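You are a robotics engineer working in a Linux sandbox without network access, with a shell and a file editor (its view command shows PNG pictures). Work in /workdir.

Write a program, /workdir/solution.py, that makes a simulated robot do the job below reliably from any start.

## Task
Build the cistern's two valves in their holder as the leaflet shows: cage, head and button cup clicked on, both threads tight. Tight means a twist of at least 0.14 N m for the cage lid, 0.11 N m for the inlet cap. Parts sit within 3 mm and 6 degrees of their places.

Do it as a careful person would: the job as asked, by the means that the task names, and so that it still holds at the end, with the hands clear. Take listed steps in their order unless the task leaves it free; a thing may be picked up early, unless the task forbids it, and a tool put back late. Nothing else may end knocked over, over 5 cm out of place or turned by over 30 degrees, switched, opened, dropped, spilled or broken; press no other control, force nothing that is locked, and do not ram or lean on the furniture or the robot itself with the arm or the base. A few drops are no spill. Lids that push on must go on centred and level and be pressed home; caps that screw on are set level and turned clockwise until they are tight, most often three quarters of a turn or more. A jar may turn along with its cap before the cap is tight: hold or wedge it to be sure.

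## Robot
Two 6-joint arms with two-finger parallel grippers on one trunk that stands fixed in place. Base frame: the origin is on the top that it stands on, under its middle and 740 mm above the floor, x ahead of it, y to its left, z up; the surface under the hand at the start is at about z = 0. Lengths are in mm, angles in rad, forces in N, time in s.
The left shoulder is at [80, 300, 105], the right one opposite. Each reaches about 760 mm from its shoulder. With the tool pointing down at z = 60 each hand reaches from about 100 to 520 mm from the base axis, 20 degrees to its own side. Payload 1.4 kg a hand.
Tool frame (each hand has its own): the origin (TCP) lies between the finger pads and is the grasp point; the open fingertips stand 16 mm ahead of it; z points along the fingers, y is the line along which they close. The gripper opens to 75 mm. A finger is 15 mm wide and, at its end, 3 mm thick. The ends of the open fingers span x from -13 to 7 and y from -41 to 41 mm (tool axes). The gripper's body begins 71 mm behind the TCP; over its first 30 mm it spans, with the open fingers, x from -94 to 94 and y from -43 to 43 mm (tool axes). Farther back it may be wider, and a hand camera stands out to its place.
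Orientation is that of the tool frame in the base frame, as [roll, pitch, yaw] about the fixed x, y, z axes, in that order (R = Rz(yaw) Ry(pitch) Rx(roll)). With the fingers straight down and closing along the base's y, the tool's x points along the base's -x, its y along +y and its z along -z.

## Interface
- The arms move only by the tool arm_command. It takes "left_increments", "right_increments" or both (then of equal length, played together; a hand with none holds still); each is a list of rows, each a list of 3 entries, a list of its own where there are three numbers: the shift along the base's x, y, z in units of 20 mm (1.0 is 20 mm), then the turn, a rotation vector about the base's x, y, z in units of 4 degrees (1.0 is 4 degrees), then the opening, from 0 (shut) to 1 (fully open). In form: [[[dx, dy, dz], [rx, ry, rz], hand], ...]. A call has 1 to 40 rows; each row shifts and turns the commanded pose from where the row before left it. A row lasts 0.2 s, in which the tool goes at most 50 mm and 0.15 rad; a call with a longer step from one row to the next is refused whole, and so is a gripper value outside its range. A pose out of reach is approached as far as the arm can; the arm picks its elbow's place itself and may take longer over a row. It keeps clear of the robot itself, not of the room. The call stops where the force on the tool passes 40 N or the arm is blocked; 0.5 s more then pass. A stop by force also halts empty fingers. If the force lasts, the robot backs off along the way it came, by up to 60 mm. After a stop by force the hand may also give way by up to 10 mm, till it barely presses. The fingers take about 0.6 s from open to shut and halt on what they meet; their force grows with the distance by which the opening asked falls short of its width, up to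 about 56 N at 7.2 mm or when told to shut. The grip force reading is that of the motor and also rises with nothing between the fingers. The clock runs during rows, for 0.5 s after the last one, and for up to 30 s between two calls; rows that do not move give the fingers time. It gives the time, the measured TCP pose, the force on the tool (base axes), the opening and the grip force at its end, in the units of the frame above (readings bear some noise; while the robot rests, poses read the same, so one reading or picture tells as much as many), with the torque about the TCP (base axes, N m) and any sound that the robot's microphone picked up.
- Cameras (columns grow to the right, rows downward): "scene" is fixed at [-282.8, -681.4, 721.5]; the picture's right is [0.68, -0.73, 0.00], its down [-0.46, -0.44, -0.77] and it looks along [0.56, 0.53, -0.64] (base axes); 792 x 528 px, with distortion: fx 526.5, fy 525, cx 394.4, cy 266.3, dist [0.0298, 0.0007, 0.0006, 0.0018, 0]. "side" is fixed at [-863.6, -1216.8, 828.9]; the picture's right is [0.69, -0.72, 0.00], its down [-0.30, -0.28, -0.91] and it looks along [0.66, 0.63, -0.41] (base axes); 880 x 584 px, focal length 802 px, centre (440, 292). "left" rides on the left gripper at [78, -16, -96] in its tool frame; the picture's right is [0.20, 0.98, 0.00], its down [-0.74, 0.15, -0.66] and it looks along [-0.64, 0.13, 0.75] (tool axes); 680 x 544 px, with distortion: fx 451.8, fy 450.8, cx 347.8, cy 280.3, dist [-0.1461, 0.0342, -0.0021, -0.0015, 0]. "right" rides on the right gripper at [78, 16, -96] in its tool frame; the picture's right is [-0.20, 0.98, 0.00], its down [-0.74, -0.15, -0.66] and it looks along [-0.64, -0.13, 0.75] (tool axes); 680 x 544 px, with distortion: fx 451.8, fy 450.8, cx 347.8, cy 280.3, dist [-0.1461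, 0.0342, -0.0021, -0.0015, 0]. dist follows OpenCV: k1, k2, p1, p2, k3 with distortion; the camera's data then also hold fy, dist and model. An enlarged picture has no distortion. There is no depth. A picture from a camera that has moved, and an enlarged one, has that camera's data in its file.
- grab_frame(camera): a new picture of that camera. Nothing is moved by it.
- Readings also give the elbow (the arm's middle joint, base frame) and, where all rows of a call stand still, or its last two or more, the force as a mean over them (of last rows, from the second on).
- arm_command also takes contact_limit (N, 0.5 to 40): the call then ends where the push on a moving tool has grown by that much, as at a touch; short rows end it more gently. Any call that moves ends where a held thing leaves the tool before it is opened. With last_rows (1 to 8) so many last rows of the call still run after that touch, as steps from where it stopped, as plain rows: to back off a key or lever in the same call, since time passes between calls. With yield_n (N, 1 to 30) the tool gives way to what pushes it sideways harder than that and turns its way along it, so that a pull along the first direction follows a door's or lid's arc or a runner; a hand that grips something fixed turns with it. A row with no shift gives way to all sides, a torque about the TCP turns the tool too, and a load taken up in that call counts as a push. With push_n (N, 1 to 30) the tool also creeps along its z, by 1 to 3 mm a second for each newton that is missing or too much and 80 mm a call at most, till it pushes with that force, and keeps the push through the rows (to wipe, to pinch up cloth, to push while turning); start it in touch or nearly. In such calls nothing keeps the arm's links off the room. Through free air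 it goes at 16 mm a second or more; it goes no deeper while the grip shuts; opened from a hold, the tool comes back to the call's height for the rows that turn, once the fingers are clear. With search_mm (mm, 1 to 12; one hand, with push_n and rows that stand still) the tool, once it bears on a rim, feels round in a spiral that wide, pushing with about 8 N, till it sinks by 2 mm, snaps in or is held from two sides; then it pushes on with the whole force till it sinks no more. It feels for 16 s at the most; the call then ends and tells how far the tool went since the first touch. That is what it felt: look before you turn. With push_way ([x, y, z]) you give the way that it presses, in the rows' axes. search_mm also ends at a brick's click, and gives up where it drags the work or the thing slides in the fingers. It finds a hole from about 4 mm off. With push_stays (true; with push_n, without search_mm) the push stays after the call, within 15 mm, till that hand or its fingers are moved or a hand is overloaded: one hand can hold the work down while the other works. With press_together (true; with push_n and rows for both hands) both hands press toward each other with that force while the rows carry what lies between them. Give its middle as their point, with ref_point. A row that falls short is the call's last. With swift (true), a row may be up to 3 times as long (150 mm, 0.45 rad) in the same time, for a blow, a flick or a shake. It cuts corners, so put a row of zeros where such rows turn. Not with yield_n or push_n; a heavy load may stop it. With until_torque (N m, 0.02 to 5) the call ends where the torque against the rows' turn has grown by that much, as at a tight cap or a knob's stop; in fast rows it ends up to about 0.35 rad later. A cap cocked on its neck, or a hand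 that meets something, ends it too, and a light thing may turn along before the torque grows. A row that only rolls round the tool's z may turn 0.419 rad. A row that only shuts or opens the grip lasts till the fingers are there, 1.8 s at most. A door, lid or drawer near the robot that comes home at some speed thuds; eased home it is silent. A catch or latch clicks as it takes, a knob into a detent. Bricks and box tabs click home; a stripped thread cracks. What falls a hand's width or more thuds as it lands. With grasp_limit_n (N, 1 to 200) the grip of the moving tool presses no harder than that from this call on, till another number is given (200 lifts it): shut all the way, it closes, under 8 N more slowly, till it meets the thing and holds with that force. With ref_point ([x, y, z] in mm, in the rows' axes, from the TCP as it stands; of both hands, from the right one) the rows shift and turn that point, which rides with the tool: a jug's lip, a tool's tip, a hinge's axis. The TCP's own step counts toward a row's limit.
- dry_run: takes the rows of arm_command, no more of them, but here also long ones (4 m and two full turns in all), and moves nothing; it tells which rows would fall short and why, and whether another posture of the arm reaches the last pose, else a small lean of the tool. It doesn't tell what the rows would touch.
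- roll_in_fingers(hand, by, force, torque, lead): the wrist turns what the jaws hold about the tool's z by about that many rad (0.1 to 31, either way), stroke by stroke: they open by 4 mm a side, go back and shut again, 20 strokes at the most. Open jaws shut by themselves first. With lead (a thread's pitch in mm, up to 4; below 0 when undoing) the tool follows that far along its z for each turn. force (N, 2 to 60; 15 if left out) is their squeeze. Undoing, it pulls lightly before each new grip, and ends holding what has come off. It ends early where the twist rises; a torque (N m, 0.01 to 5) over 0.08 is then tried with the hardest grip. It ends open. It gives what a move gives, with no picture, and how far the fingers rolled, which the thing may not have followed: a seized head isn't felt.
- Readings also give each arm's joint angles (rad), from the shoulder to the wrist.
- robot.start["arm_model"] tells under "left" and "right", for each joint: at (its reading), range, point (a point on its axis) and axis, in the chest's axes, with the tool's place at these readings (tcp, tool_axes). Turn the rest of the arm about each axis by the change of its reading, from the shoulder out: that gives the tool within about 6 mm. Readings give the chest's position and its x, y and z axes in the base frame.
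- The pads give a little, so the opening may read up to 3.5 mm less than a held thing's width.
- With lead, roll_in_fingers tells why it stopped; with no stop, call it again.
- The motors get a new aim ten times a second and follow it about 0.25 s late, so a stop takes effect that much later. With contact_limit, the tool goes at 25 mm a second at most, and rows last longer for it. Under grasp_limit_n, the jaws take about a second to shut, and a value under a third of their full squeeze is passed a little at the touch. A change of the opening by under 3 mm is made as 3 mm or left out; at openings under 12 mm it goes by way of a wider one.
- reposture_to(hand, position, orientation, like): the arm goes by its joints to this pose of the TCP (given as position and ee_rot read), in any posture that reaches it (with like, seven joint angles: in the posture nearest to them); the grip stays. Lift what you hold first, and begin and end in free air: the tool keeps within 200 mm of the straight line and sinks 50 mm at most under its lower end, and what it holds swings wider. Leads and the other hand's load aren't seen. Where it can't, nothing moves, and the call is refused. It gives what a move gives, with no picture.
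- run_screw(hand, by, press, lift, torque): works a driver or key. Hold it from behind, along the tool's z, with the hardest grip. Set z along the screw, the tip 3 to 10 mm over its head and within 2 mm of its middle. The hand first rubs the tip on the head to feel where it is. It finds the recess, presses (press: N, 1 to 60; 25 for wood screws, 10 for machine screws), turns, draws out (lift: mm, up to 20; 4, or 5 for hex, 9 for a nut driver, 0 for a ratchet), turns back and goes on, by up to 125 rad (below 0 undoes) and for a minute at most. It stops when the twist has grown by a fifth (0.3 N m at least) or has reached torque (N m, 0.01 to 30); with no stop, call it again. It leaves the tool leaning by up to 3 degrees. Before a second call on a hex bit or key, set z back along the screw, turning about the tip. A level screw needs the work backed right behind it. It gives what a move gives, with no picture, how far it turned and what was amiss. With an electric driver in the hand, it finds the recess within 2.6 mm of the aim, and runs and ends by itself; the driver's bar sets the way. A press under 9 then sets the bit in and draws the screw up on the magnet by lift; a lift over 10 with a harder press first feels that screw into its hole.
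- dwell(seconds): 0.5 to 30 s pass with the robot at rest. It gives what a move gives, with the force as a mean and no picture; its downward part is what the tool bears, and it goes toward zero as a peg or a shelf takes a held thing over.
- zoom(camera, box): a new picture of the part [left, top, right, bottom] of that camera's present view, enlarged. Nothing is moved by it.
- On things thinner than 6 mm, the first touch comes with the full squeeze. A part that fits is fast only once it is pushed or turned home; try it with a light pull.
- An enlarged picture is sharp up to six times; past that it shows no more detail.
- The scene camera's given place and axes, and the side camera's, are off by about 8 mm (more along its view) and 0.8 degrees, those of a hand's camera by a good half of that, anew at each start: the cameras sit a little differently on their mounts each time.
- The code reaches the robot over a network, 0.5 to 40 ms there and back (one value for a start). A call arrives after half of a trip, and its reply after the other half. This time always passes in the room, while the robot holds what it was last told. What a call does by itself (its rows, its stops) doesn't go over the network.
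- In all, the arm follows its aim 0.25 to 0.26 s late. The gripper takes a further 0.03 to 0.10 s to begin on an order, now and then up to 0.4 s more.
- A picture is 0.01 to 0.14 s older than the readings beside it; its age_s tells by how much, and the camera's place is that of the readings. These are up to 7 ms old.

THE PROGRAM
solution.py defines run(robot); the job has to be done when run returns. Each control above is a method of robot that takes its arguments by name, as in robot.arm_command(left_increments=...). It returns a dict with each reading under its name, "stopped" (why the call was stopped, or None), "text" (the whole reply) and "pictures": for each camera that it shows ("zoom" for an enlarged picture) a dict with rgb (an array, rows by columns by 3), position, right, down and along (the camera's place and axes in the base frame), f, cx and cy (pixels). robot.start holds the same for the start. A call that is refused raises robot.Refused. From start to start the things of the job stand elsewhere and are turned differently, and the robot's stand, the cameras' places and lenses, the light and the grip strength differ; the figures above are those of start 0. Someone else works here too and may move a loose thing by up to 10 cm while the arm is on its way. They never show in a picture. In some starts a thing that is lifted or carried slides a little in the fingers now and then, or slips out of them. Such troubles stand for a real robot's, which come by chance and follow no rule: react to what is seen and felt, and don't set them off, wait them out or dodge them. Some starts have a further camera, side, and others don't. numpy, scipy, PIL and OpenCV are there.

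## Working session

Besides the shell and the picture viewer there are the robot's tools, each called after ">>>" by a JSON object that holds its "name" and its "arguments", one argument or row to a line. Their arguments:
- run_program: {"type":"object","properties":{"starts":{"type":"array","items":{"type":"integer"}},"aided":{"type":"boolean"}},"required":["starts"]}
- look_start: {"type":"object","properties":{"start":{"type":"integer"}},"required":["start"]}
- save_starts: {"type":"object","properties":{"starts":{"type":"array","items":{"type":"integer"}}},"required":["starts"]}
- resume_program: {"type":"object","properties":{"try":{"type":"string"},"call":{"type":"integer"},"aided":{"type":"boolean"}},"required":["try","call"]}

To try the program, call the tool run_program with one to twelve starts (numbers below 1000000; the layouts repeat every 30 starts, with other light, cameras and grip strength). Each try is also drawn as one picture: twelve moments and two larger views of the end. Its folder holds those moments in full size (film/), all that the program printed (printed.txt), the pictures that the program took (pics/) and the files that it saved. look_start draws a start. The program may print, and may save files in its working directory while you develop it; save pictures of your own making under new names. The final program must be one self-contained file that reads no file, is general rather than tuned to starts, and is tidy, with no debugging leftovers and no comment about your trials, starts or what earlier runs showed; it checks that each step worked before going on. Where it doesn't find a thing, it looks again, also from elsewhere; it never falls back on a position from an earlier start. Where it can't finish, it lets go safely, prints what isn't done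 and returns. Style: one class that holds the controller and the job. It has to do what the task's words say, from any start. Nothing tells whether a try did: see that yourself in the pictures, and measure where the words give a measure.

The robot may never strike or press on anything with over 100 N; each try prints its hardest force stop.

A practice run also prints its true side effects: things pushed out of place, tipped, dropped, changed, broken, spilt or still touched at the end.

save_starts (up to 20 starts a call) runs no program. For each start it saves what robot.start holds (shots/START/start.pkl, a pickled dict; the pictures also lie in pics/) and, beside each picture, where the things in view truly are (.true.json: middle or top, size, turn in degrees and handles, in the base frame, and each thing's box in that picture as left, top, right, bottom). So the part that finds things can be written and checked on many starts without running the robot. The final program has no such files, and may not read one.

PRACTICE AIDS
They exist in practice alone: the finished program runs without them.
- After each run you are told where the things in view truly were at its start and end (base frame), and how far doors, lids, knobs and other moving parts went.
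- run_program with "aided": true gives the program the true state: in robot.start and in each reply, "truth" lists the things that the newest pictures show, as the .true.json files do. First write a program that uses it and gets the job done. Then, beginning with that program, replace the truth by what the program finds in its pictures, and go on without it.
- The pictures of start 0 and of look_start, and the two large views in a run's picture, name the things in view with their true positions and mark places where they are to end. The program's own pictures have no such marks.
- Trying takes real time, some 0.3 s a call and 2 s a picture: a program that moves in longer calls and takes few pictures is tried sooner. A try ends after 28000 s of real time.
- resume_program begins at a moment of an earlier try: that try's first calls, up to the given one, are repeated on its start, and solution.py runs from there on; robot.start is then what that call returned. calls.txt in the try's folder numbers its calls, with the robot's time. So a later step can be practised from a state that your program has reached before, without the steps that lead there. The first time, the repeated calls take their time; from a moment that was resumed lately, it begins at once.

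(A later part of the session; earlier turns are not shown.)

```bash
cd /workdir; cat src/7_act.py
```

```text
    # ------------------------------------------------------------ handling

    def pick(self, name, plan):
        hand, thing = plan.hand, self.known[name]
        planned, step = thing.pose, STEPS[name]
        place = self.place_of(name) @ shift(0, 0, step.entry - step.seat) if plan.rest is None else plan.rest
        outward = np.arctan2(*(place[:2, 3] - ARM_BASE[hand][:2])[::-1])
        later = shift(place[:3, 3] + (0, 0, 30)) @ leaning(outward, .7)
        self.make_way(hand, [later, plan.standoff, planned @ plan.hold], place[:3, 3])
        self.travel(hand, true_joints(hand, plan.standoff, self.errors[hand]), plan.opening)
        for within in (2.5, 1.):
            fit = self.observe(hand).fits.get(name)
            if self.known.get(name) is not thing or norm(change(planned, thing.pose)[3:]) > 12:
                raise Setback('it is no longer where it was')
            if within > 2 and fit and quality(fit) < TRACKED:
                self.forget(name)
                raise Setback('it does not look as expected')
            self.glide(hand, unspun(thing.pose, planned) @ plan.hold)
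            self.settle(hand, unspun(thing.pose, planned) @ plan.hold, within)
        self.set_opening(hand, 0, grasp_limit_n=step.force)
        self.trace('gripped', self.width(hand), plan.width, self.reading[hand + '_grip_force'])
        if not self.grips(hand, name, plan.width):
            self.let_go(hand, plan.opening)
            self.forget(name)
            raise Setback('the fingers missed it')
        grip = inverse(self.tool(hand)) @ self.known.pop(name).pose
        middle = apply(grip, (0, 0, apply(inverse(grip), pad_point(name))[2]))
        centred = middle * (1, 0, 1) + inverse(plan.hold)[:3, 3] * (0, 1, 0)
        level = twist([*np.cross(grip[:3, 2], unit(grip[:3, 2] * (1, 0, 1))), 0, 0, 0])
        self.held = SimpleNamespace(name=name, hand=hand, width=plan.width, origin=thing.pose, drag=0,
                                    grip=shift(centred) @ level @ shift(-middle) @ grip)
        if not self.is_on(name, thing.pose):
            self.lift(LIFT)

    def grips(self, hand, name, width):
        return -(8 if name in SOFT else 4) < self.width(hand) - width < 3

    def lift(self, height):
        """Raises the held part by that height, or right off its place if it is on it, and measures it."""
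        hand, step = self.held.hand, STEPS[self.held.name]
        x, y, z = (inverse(self.place_of(self.held.name)) @ self.held_pose())[:3, 3]
        if np.hypot(x, y) < 15:
            height = step.entry - step.seat + ABOVE - z
        if height > 0:
            self.glide(hand, shift(0, 0, height) @ self.tool(hand))
        self.measure_held()

    def let_go(self, hand, opening):
        """Opens the fingers and draws the hand back."""
        self.set_opening(hand, opening)
        self.held = None
        self.glide(hand, self.way_out(hand, self.tool(hand), opening, self.room(hand))[1])

    def height_on(self, place):
        """How high the held part is above a place."""
        return (inverse(place) @ self.held_pose())[2, 3]

    def carry_to(self, pose, within=None, pace=.4):
        """Moves the held part in a straight line, and settles it there if a tolerance is given."""
        hand, tool = self.held.hand, pose @ inverse(self.held.grip)
        self.glide(hand, tool, pace)
        if within:
            self.settle(hand, tool, within, self.held.grip[:3, 3])

    def bear_on(self, place, force, moves=np.eye(4)[None], pace=.3):
        """Presses the held part down on its place, as high as it now stands, while it makes those moves."""
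        poses = place @ shift(0, 0, self.height_on(place)) @ moves
        self.press(self.held.hand, poses @ inverse(self.held.grip), force, self.held.grip[:3, 3], pace)

    def put_down(self, rest):
        name, hand = self.held.name, self.held.hand
        place, drop = self.plan_release(rest)
        tools = shift(0, 0, [drop, 10 + ABOVE]) @ place @ inverse(self.held.grip)
        self.make_way(hand, tools, place[:3, 3])
        self.travel(hand, true_joints(hand, tools[-1], self.errors[hand]))
        self.measure_held()
        self.carry_to(shift(0, 0, 6 + drop) @ place, 1.5)
        self.carry_to(shift(0, 0, drop - 2) @ place, pace=.15)
        self.known[name] = self.add_thing(name, place, STANDING if place[2, 2] > .99 else LYING)
        self.let_go(hand, min(self.held.width + RELEASE + 6, FULL_OPENING))
        self.observe(hand)

    def loosen_stack(self, name):
        """The parts under this one have some play and may have moved; they are measured afresh."""
        for below in self.built:
            thing = self.known[below]
            if norm(thing.pose[:2, 3] - self.place_of(name)[:2, 3]) < 60:
                self.known[below] = self.add_thing(below, thing.pose, SETTLED)

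    def bring_over(self, rim, rise):
        """Brings the held part high over its place, in view of the other hand. Gives its spin on the place, and the
        height at which it is to be let go."""
        name, hand = self.held.name, self.held.hand
        for _ in range(3):
            (place, drop), grip = self.plan_release(None), self.held.grip
            spin = inverse(self.place_of(name)) @ place
            tools = shift(0, 0, [rim + 3, drop, rise + ABOVE]) @ place @ inverse(grip)
            self.make_way(hand, tools, apply(place, (0, 0, rim + 3)), shape(name).radius, name in PEGS)
            self.travel(hand, true_joints(hand, tools[-1], self.errors[hand]))
            self.loosen_stack(name)
            self.measure_held(apply(place, (0, 0, rise + ABOVE - 5)))
            if norm(change(grip, self.held.grip)[:3]) < .12:
                break
        return spin, drop

    def line_up(self, spin, height):
        """Brings the held part over its place until the pictures show it there; gives the place."""
        name = self.held.name
        for _ in range(3):
            self.carry_to(self.place_of(name) @ spin @ shift(0, 0, height), .9)
            part = self.measure_held(apply(self.place_of(name), (0, 0, height + 5))).pose
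            off = change(np.eye(4), inverse(self.place_of(name) @ spin) @ part)
            if norm(off[3:5]) < 1.1 and norm(off[:3]) < .025:
                break
        return self.place_of(name) @ spin

    def lower(self, place, rim, goal, near):
        """Lowers the held part past the rim of its place to the goal, or until it stops near that, with as much force
        as it needs. Where it catches on the rim, it is raised a little and tried slightly aside."""
        held, joint = self.held, STEPS[self.held.name].joint
        aside, tries, force, stalled, way = place, 0, 0, False, self.rng.uniform(0, 7)
        wiggle = turn('z', [0, .06, 0, -.06, 0] if joint == 'peg' else [0])
        while (height := self.height_on(place)) > goal + .7:
            at_rim = height > rim - 6
            stride = 0 if stalled else min(5 if abs(height - rim) < 6 else 15, height - goal + 2)
            if stalled:
                self.bear_on(aside, force, wiggle if at_rim else wiggle[:1])
            elif force:
                self.bear_on(aside, force, shift(0, 0, [-stride / 2, -stride]))
            else:
                self.carry_to(aside @ shift(0, 0, height - stride), pace=.15)
            x, y, z = (inverse(place) @ self.held_pose())[:3, 3]
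            self.trace('  lower', force, np.array([x, y, z]), self.width(held.hand))
            stalled = z > height - 1.5
            if np.hypot(x, y) > 6 + force / 4:
                return False
            if not stalled:
                force = 0 if at_rim and joint != 'tight' else min(max(force + .5 * (z - height + stride), 0), 28) * (force > 0)
                held.drag = force
            elif z < goal + near and (force or not at_rim):
                break
            elif force < {'tight': (28, 24), 'slid': (28, 8)}.get(joint, (12, 8))[int(at_rim)]:
                force += 4
            elif tries == 5 or not at_rim:
                return False
            else:
                aside = place @ shift(apply(turn('z', way + 2.4 * tries), (.5 + .3 * tries, 0, 0)))
                self.bear_on(place, 0)
                self.carry_to(aside @ shift(0, 0, rim + 3), 1)
                tries, force, stalled = tries + 1, 0, False
        return True

    def press_home(self, place):
        """Presses the held part ever harder: till it clicks if it is to, else well beyond the force it slides with."""
        name, drag = self.held.name, self.held.drag
        for force in np.arange(drag + 4.5, 36 if STEPS[name].joint == 'click' else min(drag + 10, 33), 4):
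            if name not in self.fastened:
                self.bear_on(place, force)
                self.trace('  press', force, self.height_on(place), np.array(self.reading[self.held.hand + '_ft_force']))
        self.bear_on(place, 2)

    def set_on(self):
        """Brings the held part to its place and lowers it there. Gives the place and the height to let go at."""
        name, step = self.held.name, STEPS[self.held.name]
        rise = step.entry - step.seat
        rim = PEG_LENGTH if step.joint == 'peg' else rise
        near = {'click': 7, 'thread': 14}.get(step.joint, 2 if name in GASKETS else 3.5)
        if self.is_on(name, self.held_pose()):
            place = unspun(self.place_of(name), self.held_pose())
            _, (drop,) = self.placing(self.held.hand, name, None, (inverse(self.place_of(name)) @ place @ inverse(self.held.grip))[None], self.held.width)
            self.lower(place, rim, drop, near)
            return place, drop
        spin, drop = self.bring_over(rim, rise)
        for attempt in range(3):
            if attempt:
                self.loosen_stack(name)
                self.measure_held(apply(self.place_of(name), (0, 0, rise + 10)))
            place = self.line_up(spin, rise + 4)
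            if rim < rise:
                place = self.line_up(spin, rim + 4)
            if self.lower(place, rim, drop, near) or step.joint == 'tight' and self.height_on(place) < rim - 4:
                return place, drop
            self.bear_on(place, 0)
            self.carry_to(place @ shift(0, 0, rise + 8))
        raise Setback('it does not go on')

    def insert(self):
        joint = STEPS[self.held.name].joint
        place, drop = self.set_on()
        if joint == 'thread':
            self.screw_on()
            return self.release()
        if joint in ('peg', 'tight', 'click') or self.held.drag and not drop:
            self.press_home(place)
        if not drop or self.held.drag:
            self.bear_on(place, 0)
        self.trace('down', self.height_on(place), drop)
        self.release()

    def release(self):
        """Lets go of the held part on its place and checks it there."""
        name, hand = self.held.name, self.held.hand
        self.loosen_stack(name)
        self.last_seen[name] = SimpleNamespace(name=name, pose=unspun(self.place_of(name), self.held_pose()))
        self.let_go(hand, min(self.held.width + RELEASE, FULL_OPENING))
        self.check(name, hand)

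    def twist_on(self):
        """The torque with which the held part resists a clockwise turn, along with the joints' friction."""
        hand = self.held.hand
        lever = (self.tool(hand) - self.held_pose())[:3, 3] / 1000
        return (self.reading[hand + '_moment'] + np.cross(lever, self.reading[hand + '_ft_force']))[2]

    def regrip(self, tools):
        """Lets go of the cap, swings the fingers round it through those poses and takes it again."""
        held, hand = self.held, self.held.hand
        place = unspun(self.place_of(held.name), self.held_pose())
        self.bear_on(place, 0)
        raised = shift(0, 0, max(self.height_on(place), 0))
        self.set_opening(hand, held.width + RELEASE)
        self.press(hand, raised @ tools, 0, (0, 0, 0), 1)
        self.settle(hand, raised @ tools[-1], 1.6)
        self.set_opening(hand, 0, grasp_limit_n=STEPS[held.name].force)
        held.grip = inverse(self.tool(hand)) @ unspun(place @ raised, self.held_pose())
        if not self.grips(hand, held.name, held.width):
            raise Setback('the fingers missed it')

    def turn_cap(self, way, most):
        """Turns the held cap in strokes by at most that angle, clockwise if the way is -1. Tells whether it got tight:
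        whether the twist has risen over that of the free run by much more than is asked, or by well more for long."""
        name, hand = self.held.name, self.held.hand
        place, spins = unspun(self.place_of(name), self.held_pose()), turn('z', way * np.arange(-20, 21) * .1)
        tools = place @ spins @ inverse(self.held.grip)
        room = pack(self.scenery() + solids_of(name, place))
        free = np.isfinite(self.strain(hand, shift(0, 0, 2) @ tools, self.held.width + RELEASE, room))
        last = 20 + min(np.cumprod(free[21:]).sum(), 16)
        first = max(20 - np.cumprod(free[19::-1]).sum(), last - 22)
        if last - first < 4:
            raise Setback('there is no room to turn it')
        self.make_way(hand, tools[[20, *range(first, last, 4), last]], place[:3, 3])
        now, twists, rise = 20, self.twists.setdefault(name, []), np.zeros(1)
        while most > 0:
            if last - now < 2:
                self.regrip(tools[first:now][::-1])
                now = first
            stride, force = (2, 1) if rise[-1] > .05 else (4, 3 * (way < 0))
            stride = min(stride, last - now)
            self.bear_on(place, force, spins[now + 1:now + stride + 1], 1)
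            now, most = now + stride, most - stride * .1
            if way < 0:
                twists.append(self.twist_on())
                rise = np.array(twists[-5:]) - (np.percentile(twists, 40) if len(twists) > 8 else FREE_TWIST)
                if rise[-2:].sum() > 2 * 1.8 * TIGHT[name] or rise.sum() > 5 * 1.35 * TIGHT[name]:
                    return True
        return False

    def screw_on(self):
        """Screws the held cap tight. If it jams on the way it is cocked, and is screwed off again."""
        name = self.held.name
        self.checkpoint('thread ' + name)
        tight = self.turn_cap(-1, 25)
        self.trace('twists', np.round(self.twists[name], 2).tolist())
        self.bear_on(unspun(self.place_of(name), self.held_pose()), 0)
        self.loosen_stack(name)
        self.measure_held(apply(self.place_of(name), shape(name).middle))
        if self.height_on(self.place_of(name)) > 3.2:
            self.turn_cap(1, 7)
            del self.twists[name]
            self.lift(0)
            raise Setback('the thread does not take')
        if tight:
            self.fastened.add(name)

    def check(self, name, hand):
        """Finds where the part has come to rest; it counts as built in only if that is its place."""
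        step, model, place = STEPS[name], shape(name), self.last_seen[name].pose
        views = [self.watch(hand), self.watch(other_hand(hand), apply(place, model.middle))]
        heights = np.arange(3.5, step.entry - step.seat + 3, 3.5)
        fits = [best_fit(lambda start: fit_shape(view, name, start, shift(apply(start, model.middle)), BUILT_IN,
                                                 self.obstacles()), view, place, (2.5,), heights) for view in views]
        best = max(filter(None, fits), key=lambda fit: quality(fit) * (.5 + fit.share), default=None)
        self.trace('check', *[fit and quality(fit) for fit in fits])
        for view, fit in zip(views, fits):
            view.fits[name] = fit
        if not best or quality(best) < TRACKED:
            raise Setback('it is not on its place')
        self.known[name] = thing = self.add_thing(name, best.pose, BUILT_IN)
        del self.last_seen[name]
        for view, fit in zip(views, fits):
            if fit and quality(fit) >= TRACKED and norm(change(fit.pose, best.pose)[3:]) < 4:
                self.add_sighting(view, thing, fit)
        self.adjust(views[0])
        off = change(np.eye(4), unspun(inverse(self.place_of(name)) @ thing.pose, np.eye(4)))
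        self.trace('  off', off)
        if off[5] + model.radius * norm(off[:2]) > (2.2 if name in GASKETS else 3) or norm(off[3:5]) > 2.8:
            raise Setback('it is not right down')
        if step.joint in ('click', 'thread') and name not in self.fastened:
            raise Setback('it is not fast')
        self.built.append(name)

    # ------------------------------------------------------------ the job

    def leave_start(self):
        for hand in HANDS:
            self.observe(hand)
            x, y, z = self.tool(hand)[:3, 3]
            self.glide(hand, shift(x - 10, y, z + 35) @ leaning(0, .15), 1)
            self.glide(hand, shift(x - 40, y, z + 125) @ leaning(0, .6), 1)

    def still_holds(self):
        """Checks that the held part is still between the fingers; if not, it is to be looked for under them."""
        held = self.held
        self.call('dwell', seconds=1)
        if not self.grips(held.hand, held.name, held.width):
            self.last_seen[held.name] = SimpleNamespace(name=held.name, pose=shift(self.held_pose()[:3, 3] * (1, 1, 0)))
            self.held = None
        return self.held is not None

    def back_off(self):
        """Draws empty hands away from what they are close to."""
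        for hand in HANDS:
            room, opening = self.room(hand), self.width(hand)
            if not self.load(hand) and self.gap(hand, self.posture(hand)[None], [opening], room)[0] < 12:
                cost, clear = self.way_out(hand, self.tool(hand), opening, room)
                self.glide(hand, clear if np.isfinite(cost) else shift(0, 0, 12) @ self.tool(hand))

    def set_aside(self):
        """Puts the held part down wherever its hold allows."""
        origin = self.held.origin
        for rest in self.free_rests(self.held.name, origin) + [origin]:
            try:
                self.plan_release(rest)
            except Setback:
                continue
            return self.put_down(rest)
        raise Setback('there is no place to put it down')

    def build_in(self, name):
        setbacks = 0
        for _ in range(16):
            if name in self.built:
                return
            try:
                if setbacks:
                    self.back_off()
                if self.held and self.still_holds():
                    if self.is_on(name, self.held_pose()):
                        self.release()
                        continue
                    self.lift(15)
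                    if setbacks % 2:
                        self.insert()
                    else:
                        self.set_aside()
                elif name not in self.known:
                    self.survey([name], 12, self.last_seen[name].pose[:3, 3] if name in self.last_seen else None)
                    if name not in self.known:
                        raise Setback('it is nowhere to be seen')
                else:
                    plan = self.plan(name, .01 + setbacks * .3)
                    self.trace('plan', name, plan)
                    self.pick(name, plan)
                    if plan.rest is None:
                        self.insert()
                    else:
                        self.put_down(plan.rest)
            except Setback as setback:
                self.trace('SETBACK', name, setback)
                setbacks += 1
                if setbacks > MAXSET:
                    break
        raise Setback(name)
```

```bash
cd /workdir; cat src/3_more.py
```

```text
def quality(fit):
    """How well a fit matches, from 0 to 1."""
    colour = fit.filled * (1 - .6 * fit.spilled)
    return (.6 * fit.rim + .4 * fit.creases) * min(1, .4 + colour) * min(1, 1.3 - .1 * fit.strain)


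def best_fit(fit_from, view, pose, across, along=()):
    """The fit from a pose or, unless that is sure, the best from starts beside it: by so many mm across the view and
    along the thing's axis."""
    fit = fit_from(pose)
    if fit and quality(fit) < SURE:
        moves = [r * way for r in across for way in view.pose[:3, :2].T] + [r * pose[:3, 2] for r in along]
        fit = max(filter(None, [fit, *(fit_from(shift(side * move) @ pose) for move in moves for side in (-1, 1))]),
                  key=quality)
    return fit


def best_spin(fit_from, fit):
    """The best fit of a part with a square peg, from starts that are turned about its axis."""
    turned = [fit_from(fit.pose @ turn('z', angle)) for angle in np.radians([0, 22, 45, -22])]
    return max(filter(None, [fit, *turned]), key=lambda f: f.rim + f.creases)


def coverage(cameras, points):
    """How well each pose of a hand's camera shows each point on the table, past the shut fingers."""
    x, y, z = np.moveaxis(apply(np.float32(inverse(cameras)), points).astype(np.float32), -1, 0)
    far = np.sqrt(x * x + y * y + z * z)
    within = (abs(x) < .65 * z) & (y > -.52 * z) & (y < .3 * z) & (abs(x) > (y + .25 * z) * .6)
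    return within * np.clip((540 - far) / 160, 0, 1) * np.clip(cameras[:, 2, 3:] / far * 5 - 2, 0, 1)


# ---------------------------------------------------------------- room to move

@lru_cache(None)
def hand_spheres(hand):
    """Spheres that cover a shut gripper: middle (tool frame), radius, how many times the fingertips' room they need,
    and their share of the opening."""
    spheres = [(-82, side * 14, -56, 13, 3, side / 2) for side in (-1, 1)]
    for z in (13, 8.5, 3, -4, -12, -22, -34, -47):
        front, back, inner, outer = (np.interp(-z, -FINGER[:, 0], FINGER[:, k]) for k in range(1, 5))
        radius = (outer - inner) / 2
        spheres += [(x, side * (inner + radius), z, radius + .2, 1 - min(z, 0) / 25, side / 2) for side in (-1, 1)
                    for x in np.linspace(back + radius, front - radius, int((front - back) / (2 * radius + 2.5)) + 2)]
    spheres += [(x, y, -79, 20, 3, 0) for x in (-80, -57, -34, -12) for y in (-30, -10, 10, 30)]
    side = 16 if hand == 'right' else -16
    spheres += [(x, side, -112 + (x + 15) / 6, 12, 3, 0) for x in (10, 30, 50)] + [(80, side, -99, 20, 3, 0)]
    return np.array(spheres + [(-TCP_OFFSET, 0, z, 33, 4, 0) for z in (-105, -135)])


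# The same for the frames at the shoulder, the elbow and the wrist's first joint.
ARM_SPHERES = [np.array([(0, 0, z, 45, 5, 0) for z in (130, 175, 220, 264)]),
               np.array([(-58 * (1 - u), 0, 14 + 238 * u, 42, 5, 0) for u in np.linspace(0, 1, 7)]),
               np.array([(0, 0, 35, 42, 5, 0), (0, 0, WRIST, 42, 5, 0), (-52, 0, WRIST, 38, 5, 0)])]


@lru_cache(None)
def drums(name):
    """A round part as a few full cylinders: bottom, top and radius."""
    rows = [[0, PEG_LENGTH, PEGS[name] * 1.41]] if name in PEGS else []
    for bottom, top, _, radius in shape(name).tubes:
        if rows and abs(radius - rows[-1][2]) < 2.5:
            rows[-1][1:] = top, max(radius, rows[-1][2])
        else:
            rows.append([bottom, top, radius])
    return rows


@lru_cache(None)
def part_spheres(name):
    spheres = []
    for bottom, top, radius in drums(name):
        size = min(radius, max((top - bottom) / 2, 7), 14)
        ring = circle(radius - size, 0)[:, :2] if radius > size + 2 else np.zeros((1, 2))
        levels = np.linspace(bottom + size, top - size, int((top - bottom) / size)) if top - bottom > 2.2 * size else [
            (bottom + top) / 2]
        spheres += [(*p, z, size * 1.15, 1, 0) for p in ring[::len(ring) // 8 + 1] for z in levels]
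    return np.array(spheres)


def solid(pose, half_x, half_y, bottom, top, radius=0):
    """A box along the pose's z axis, grown sideways by a radius; with no width it is a cylinder."""
    return pose @ shift(0, 0, (bottom + top) / 2), (half_x, half_y, (top - bottom) / 2, radius)


def solids_of(name, pose):
    if name in GASKETS:
        middle, width = grip_spans(name, 5)[1]
        return [solid(pose @ shift(p[:3]), 0, 0, 0, shape(name).height, width / 2) for p in circle(middle, 0)[::5]]
    if name in PARTS:
        return [solid(pose, 0, 0, *drum) for drum in drums(name)]
    return [solid(pose @ shift(x, y, 0), half_x, half_y, z - half_z, z + half_z)
            for x, y, z, half_x, half_y, half_z in shape(name).boxes]


# The arms' feet and the pole between them.
STAND = [solid(shift(-5, 0, 0), 0, 0, 0, 110, 55), solid(shift(-5, 0, 60) @ turn('y', -.32), 0, 0, 0, 600, 32),
         solid(shift(-100, 0, 0), 0, 0, 560, 760, 110), solid(shift(-400, 0, 0), 150, 1200, 0, 900),
         *[solid(shift(base), *size) for base in ARM_BASE.values() for size in ((0, 0, 0, 150, 48), (36, 102, 0, 5))]]


def pack(solids):
    poses, sizes = (np.array(column, np.float32) for column in zip(*solids))
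    return poses[:, :3, 3], poses[:, :3, :3], sizes, np.hypot(norm(sizes[:, :2]) + sizes[:, 3], sizes[:, 2])


def sphere_gaps(centres, radii, room, horizon=35, table=True):
    """For each sphere, its distance from the table or the nearest of the packed solids, up to the horizon."""
    middles, axes, sizes, reach = room
    flat, radii = centres.reshape(-1, 3).astype(np.float32), np.broadcast_to(radii, centres.shape[:-1]).ravel()
    squared = (flat ** 2).sum(1)[:, None] - 2 * flat @ middles.T + (middles ** 2).sum(1)
    i, j = np.nonzero(squared < (reach + np.float32(radii + horizon)[:, None]) ** 2)
    x, y, z = (abs(np.einsum('nk,nkl->nl', flat[i] - middles[j], axes[j])) - sizes[j, :3]).T

    def combined(a, b):
        return np.hypot(np.maximum(a, 0), np.maximum(b, 0)) + np.minimum(np.maximum(a, b), 0)

    distance = flat[:, 2] + (0 if table else 1000)
    np.minimum.at(distance, i, combined(combined(x, y) - sizes[j, 3], z))
    return np.minimum(distance - radii, horizon).reshape(centres.shape[:-1])


def travel_distance(a, b):
    """About how far, in mm, the hand's farthest corner goes between two postures (joints, and perhaps opening)."""
    return norm((a - b) * (450, 450, 400, 270, 200, 130, .5)[:np.shape(a)[-1]])


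def find_path(gap, start, goal, margin, rng):
    """Postures from start to goal whose straight links keep the margin, or less near cramped ends; None if none is
    found. Two trees grow towards each other, and the path is then shortened."""
    ends = gap(np.array([start, goal])) - 1

    def reach(a, b):
        qs = np.linspace(a, b, int(travel_distance(a, b) / 12) + 2)
        near = [end + .12 * travel_distance(qs, q) for end, q in zip(ends, (start, goal))]
        blocked = np.flatnonzero(gap(qs) < np.minimum(np.minimum(*near), margin))
        return (qs[max(blocked[0] - 2, 0)], False) if len(blocked) else (b, True)

    def grow(tree, target):
        branch = min(tree, key=lambda path: travel_distance(path[-1], target))
        tip, arrived = reach(branch[-1], target)
        if arrived or travel_distance(tip, branch[-1]) > 15:
            tree.append(branch + [tip])
        return tree[-1], arrived

    if reach(start, goal)[1]:
        return [start, goal]
    trees = [[start]], [[goal]]
    for i in range(300):
        target = start + rng.uniform() * (goal - start)
        target[:6] = np.clip(rng.normal(target[:6], min(.25 + i / 100, .9)), JOINT_MIN + .08, JOINT_MAX - .08)
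        own, _ = grow(trees[i % 2], target)
        other, met = grow(trees[1 - i % 2], own[-1])
        if met:
            path = (own + other[-2::-1])[::-1 if i % 2 else 1]
            break
    else:
        return None
    for _ in range(12):
        i, j = sorted(rng.choice(len(path) - 1, 2, replace=False))
        a, b = (path[k] + rng.uniform() * (path[k + 1] - path[k]) for k in (i, j))
        if reach(a, b)[1]:
            path[i + 1:j + 1] = [a, b]
    short = [0]
    while short[-1] < len(path) - 1:
        short.append(next(k for k in range(len(path) - 1, short[-1], -1)
                          if k == short[-1] + 1 or reach(path[short[-1]], path[k])[1]))
    return [path[k] for k in short]


# ---------------------------------------------------------------- ways to hold a part

SPINS = np.radians(np.arange(0, 360, 15))
LIFT, ABOVE = 45, 25        # a part is lifted this far, and carried to this far above where it meets its place
RELEASE = 11                # the fingers open by this much to let go


def clockwise_room(free):
    """For each spin, how many steps of SPINS it can be turned clockwise through free ones (8 at most)."""
    return np.cumprod([np.roll(free, k, -1) for k in range(1, 9)], 0).sum(0)


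def grip_spans(name, height):
    """Where the fingers can close on a part at that height: middle and width, across its axis."""
    inner, outer = next((inner, outer) for _, top, inner, outer in shape(name).tubes if height < top)
    return [(side * (inner + outer) / 2, outer - inner) for side in (-1, 1)] if name in GASKETS else [(0, 2 * outer)]


def pad_point(name):
    """Where a part's axis passes between the fingers: low parts are taken with the very tips."""
    tall = shape(name).height > 35.5 and name != 'inlet head'
    return np.array((2.5, 0, 12.3) if name in GASKETS else (-1, 0, 7) if name in PEGS else (-2, 0, 4) if tall else (1, 0, 10))


@lru_cache(None)
def grasps(name):
    """The kinds of hold on a part: the tool's poses in its frame for all spins about its axis, and a cost for each."""
    kinds = []
    for rank, height in enumerate(STEPS[name].holds):
        for tilt in np.radians([-120, -105, -90, -75, -60, -45, -30, -15, 0, 15, 25, 35, 45, 55, 65, 75, 90, 105, 120]):
            for middle, width in grip_spans(name, height):
                tools = turn('z', SPINS) @ shift(0, middle, height) @ leaning(0, tilt) @ shift(-pad_point(name))
                kinds.append((tools, [width], .3 * rank + .6 * (abs(tilt) - .25) ** 2 + .8 * (tilt < 0)))
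    return SimpleNamespace(**dict(zip(('tools', 'width', 'cost'), map(np.array, zip(*kinds)))))
```

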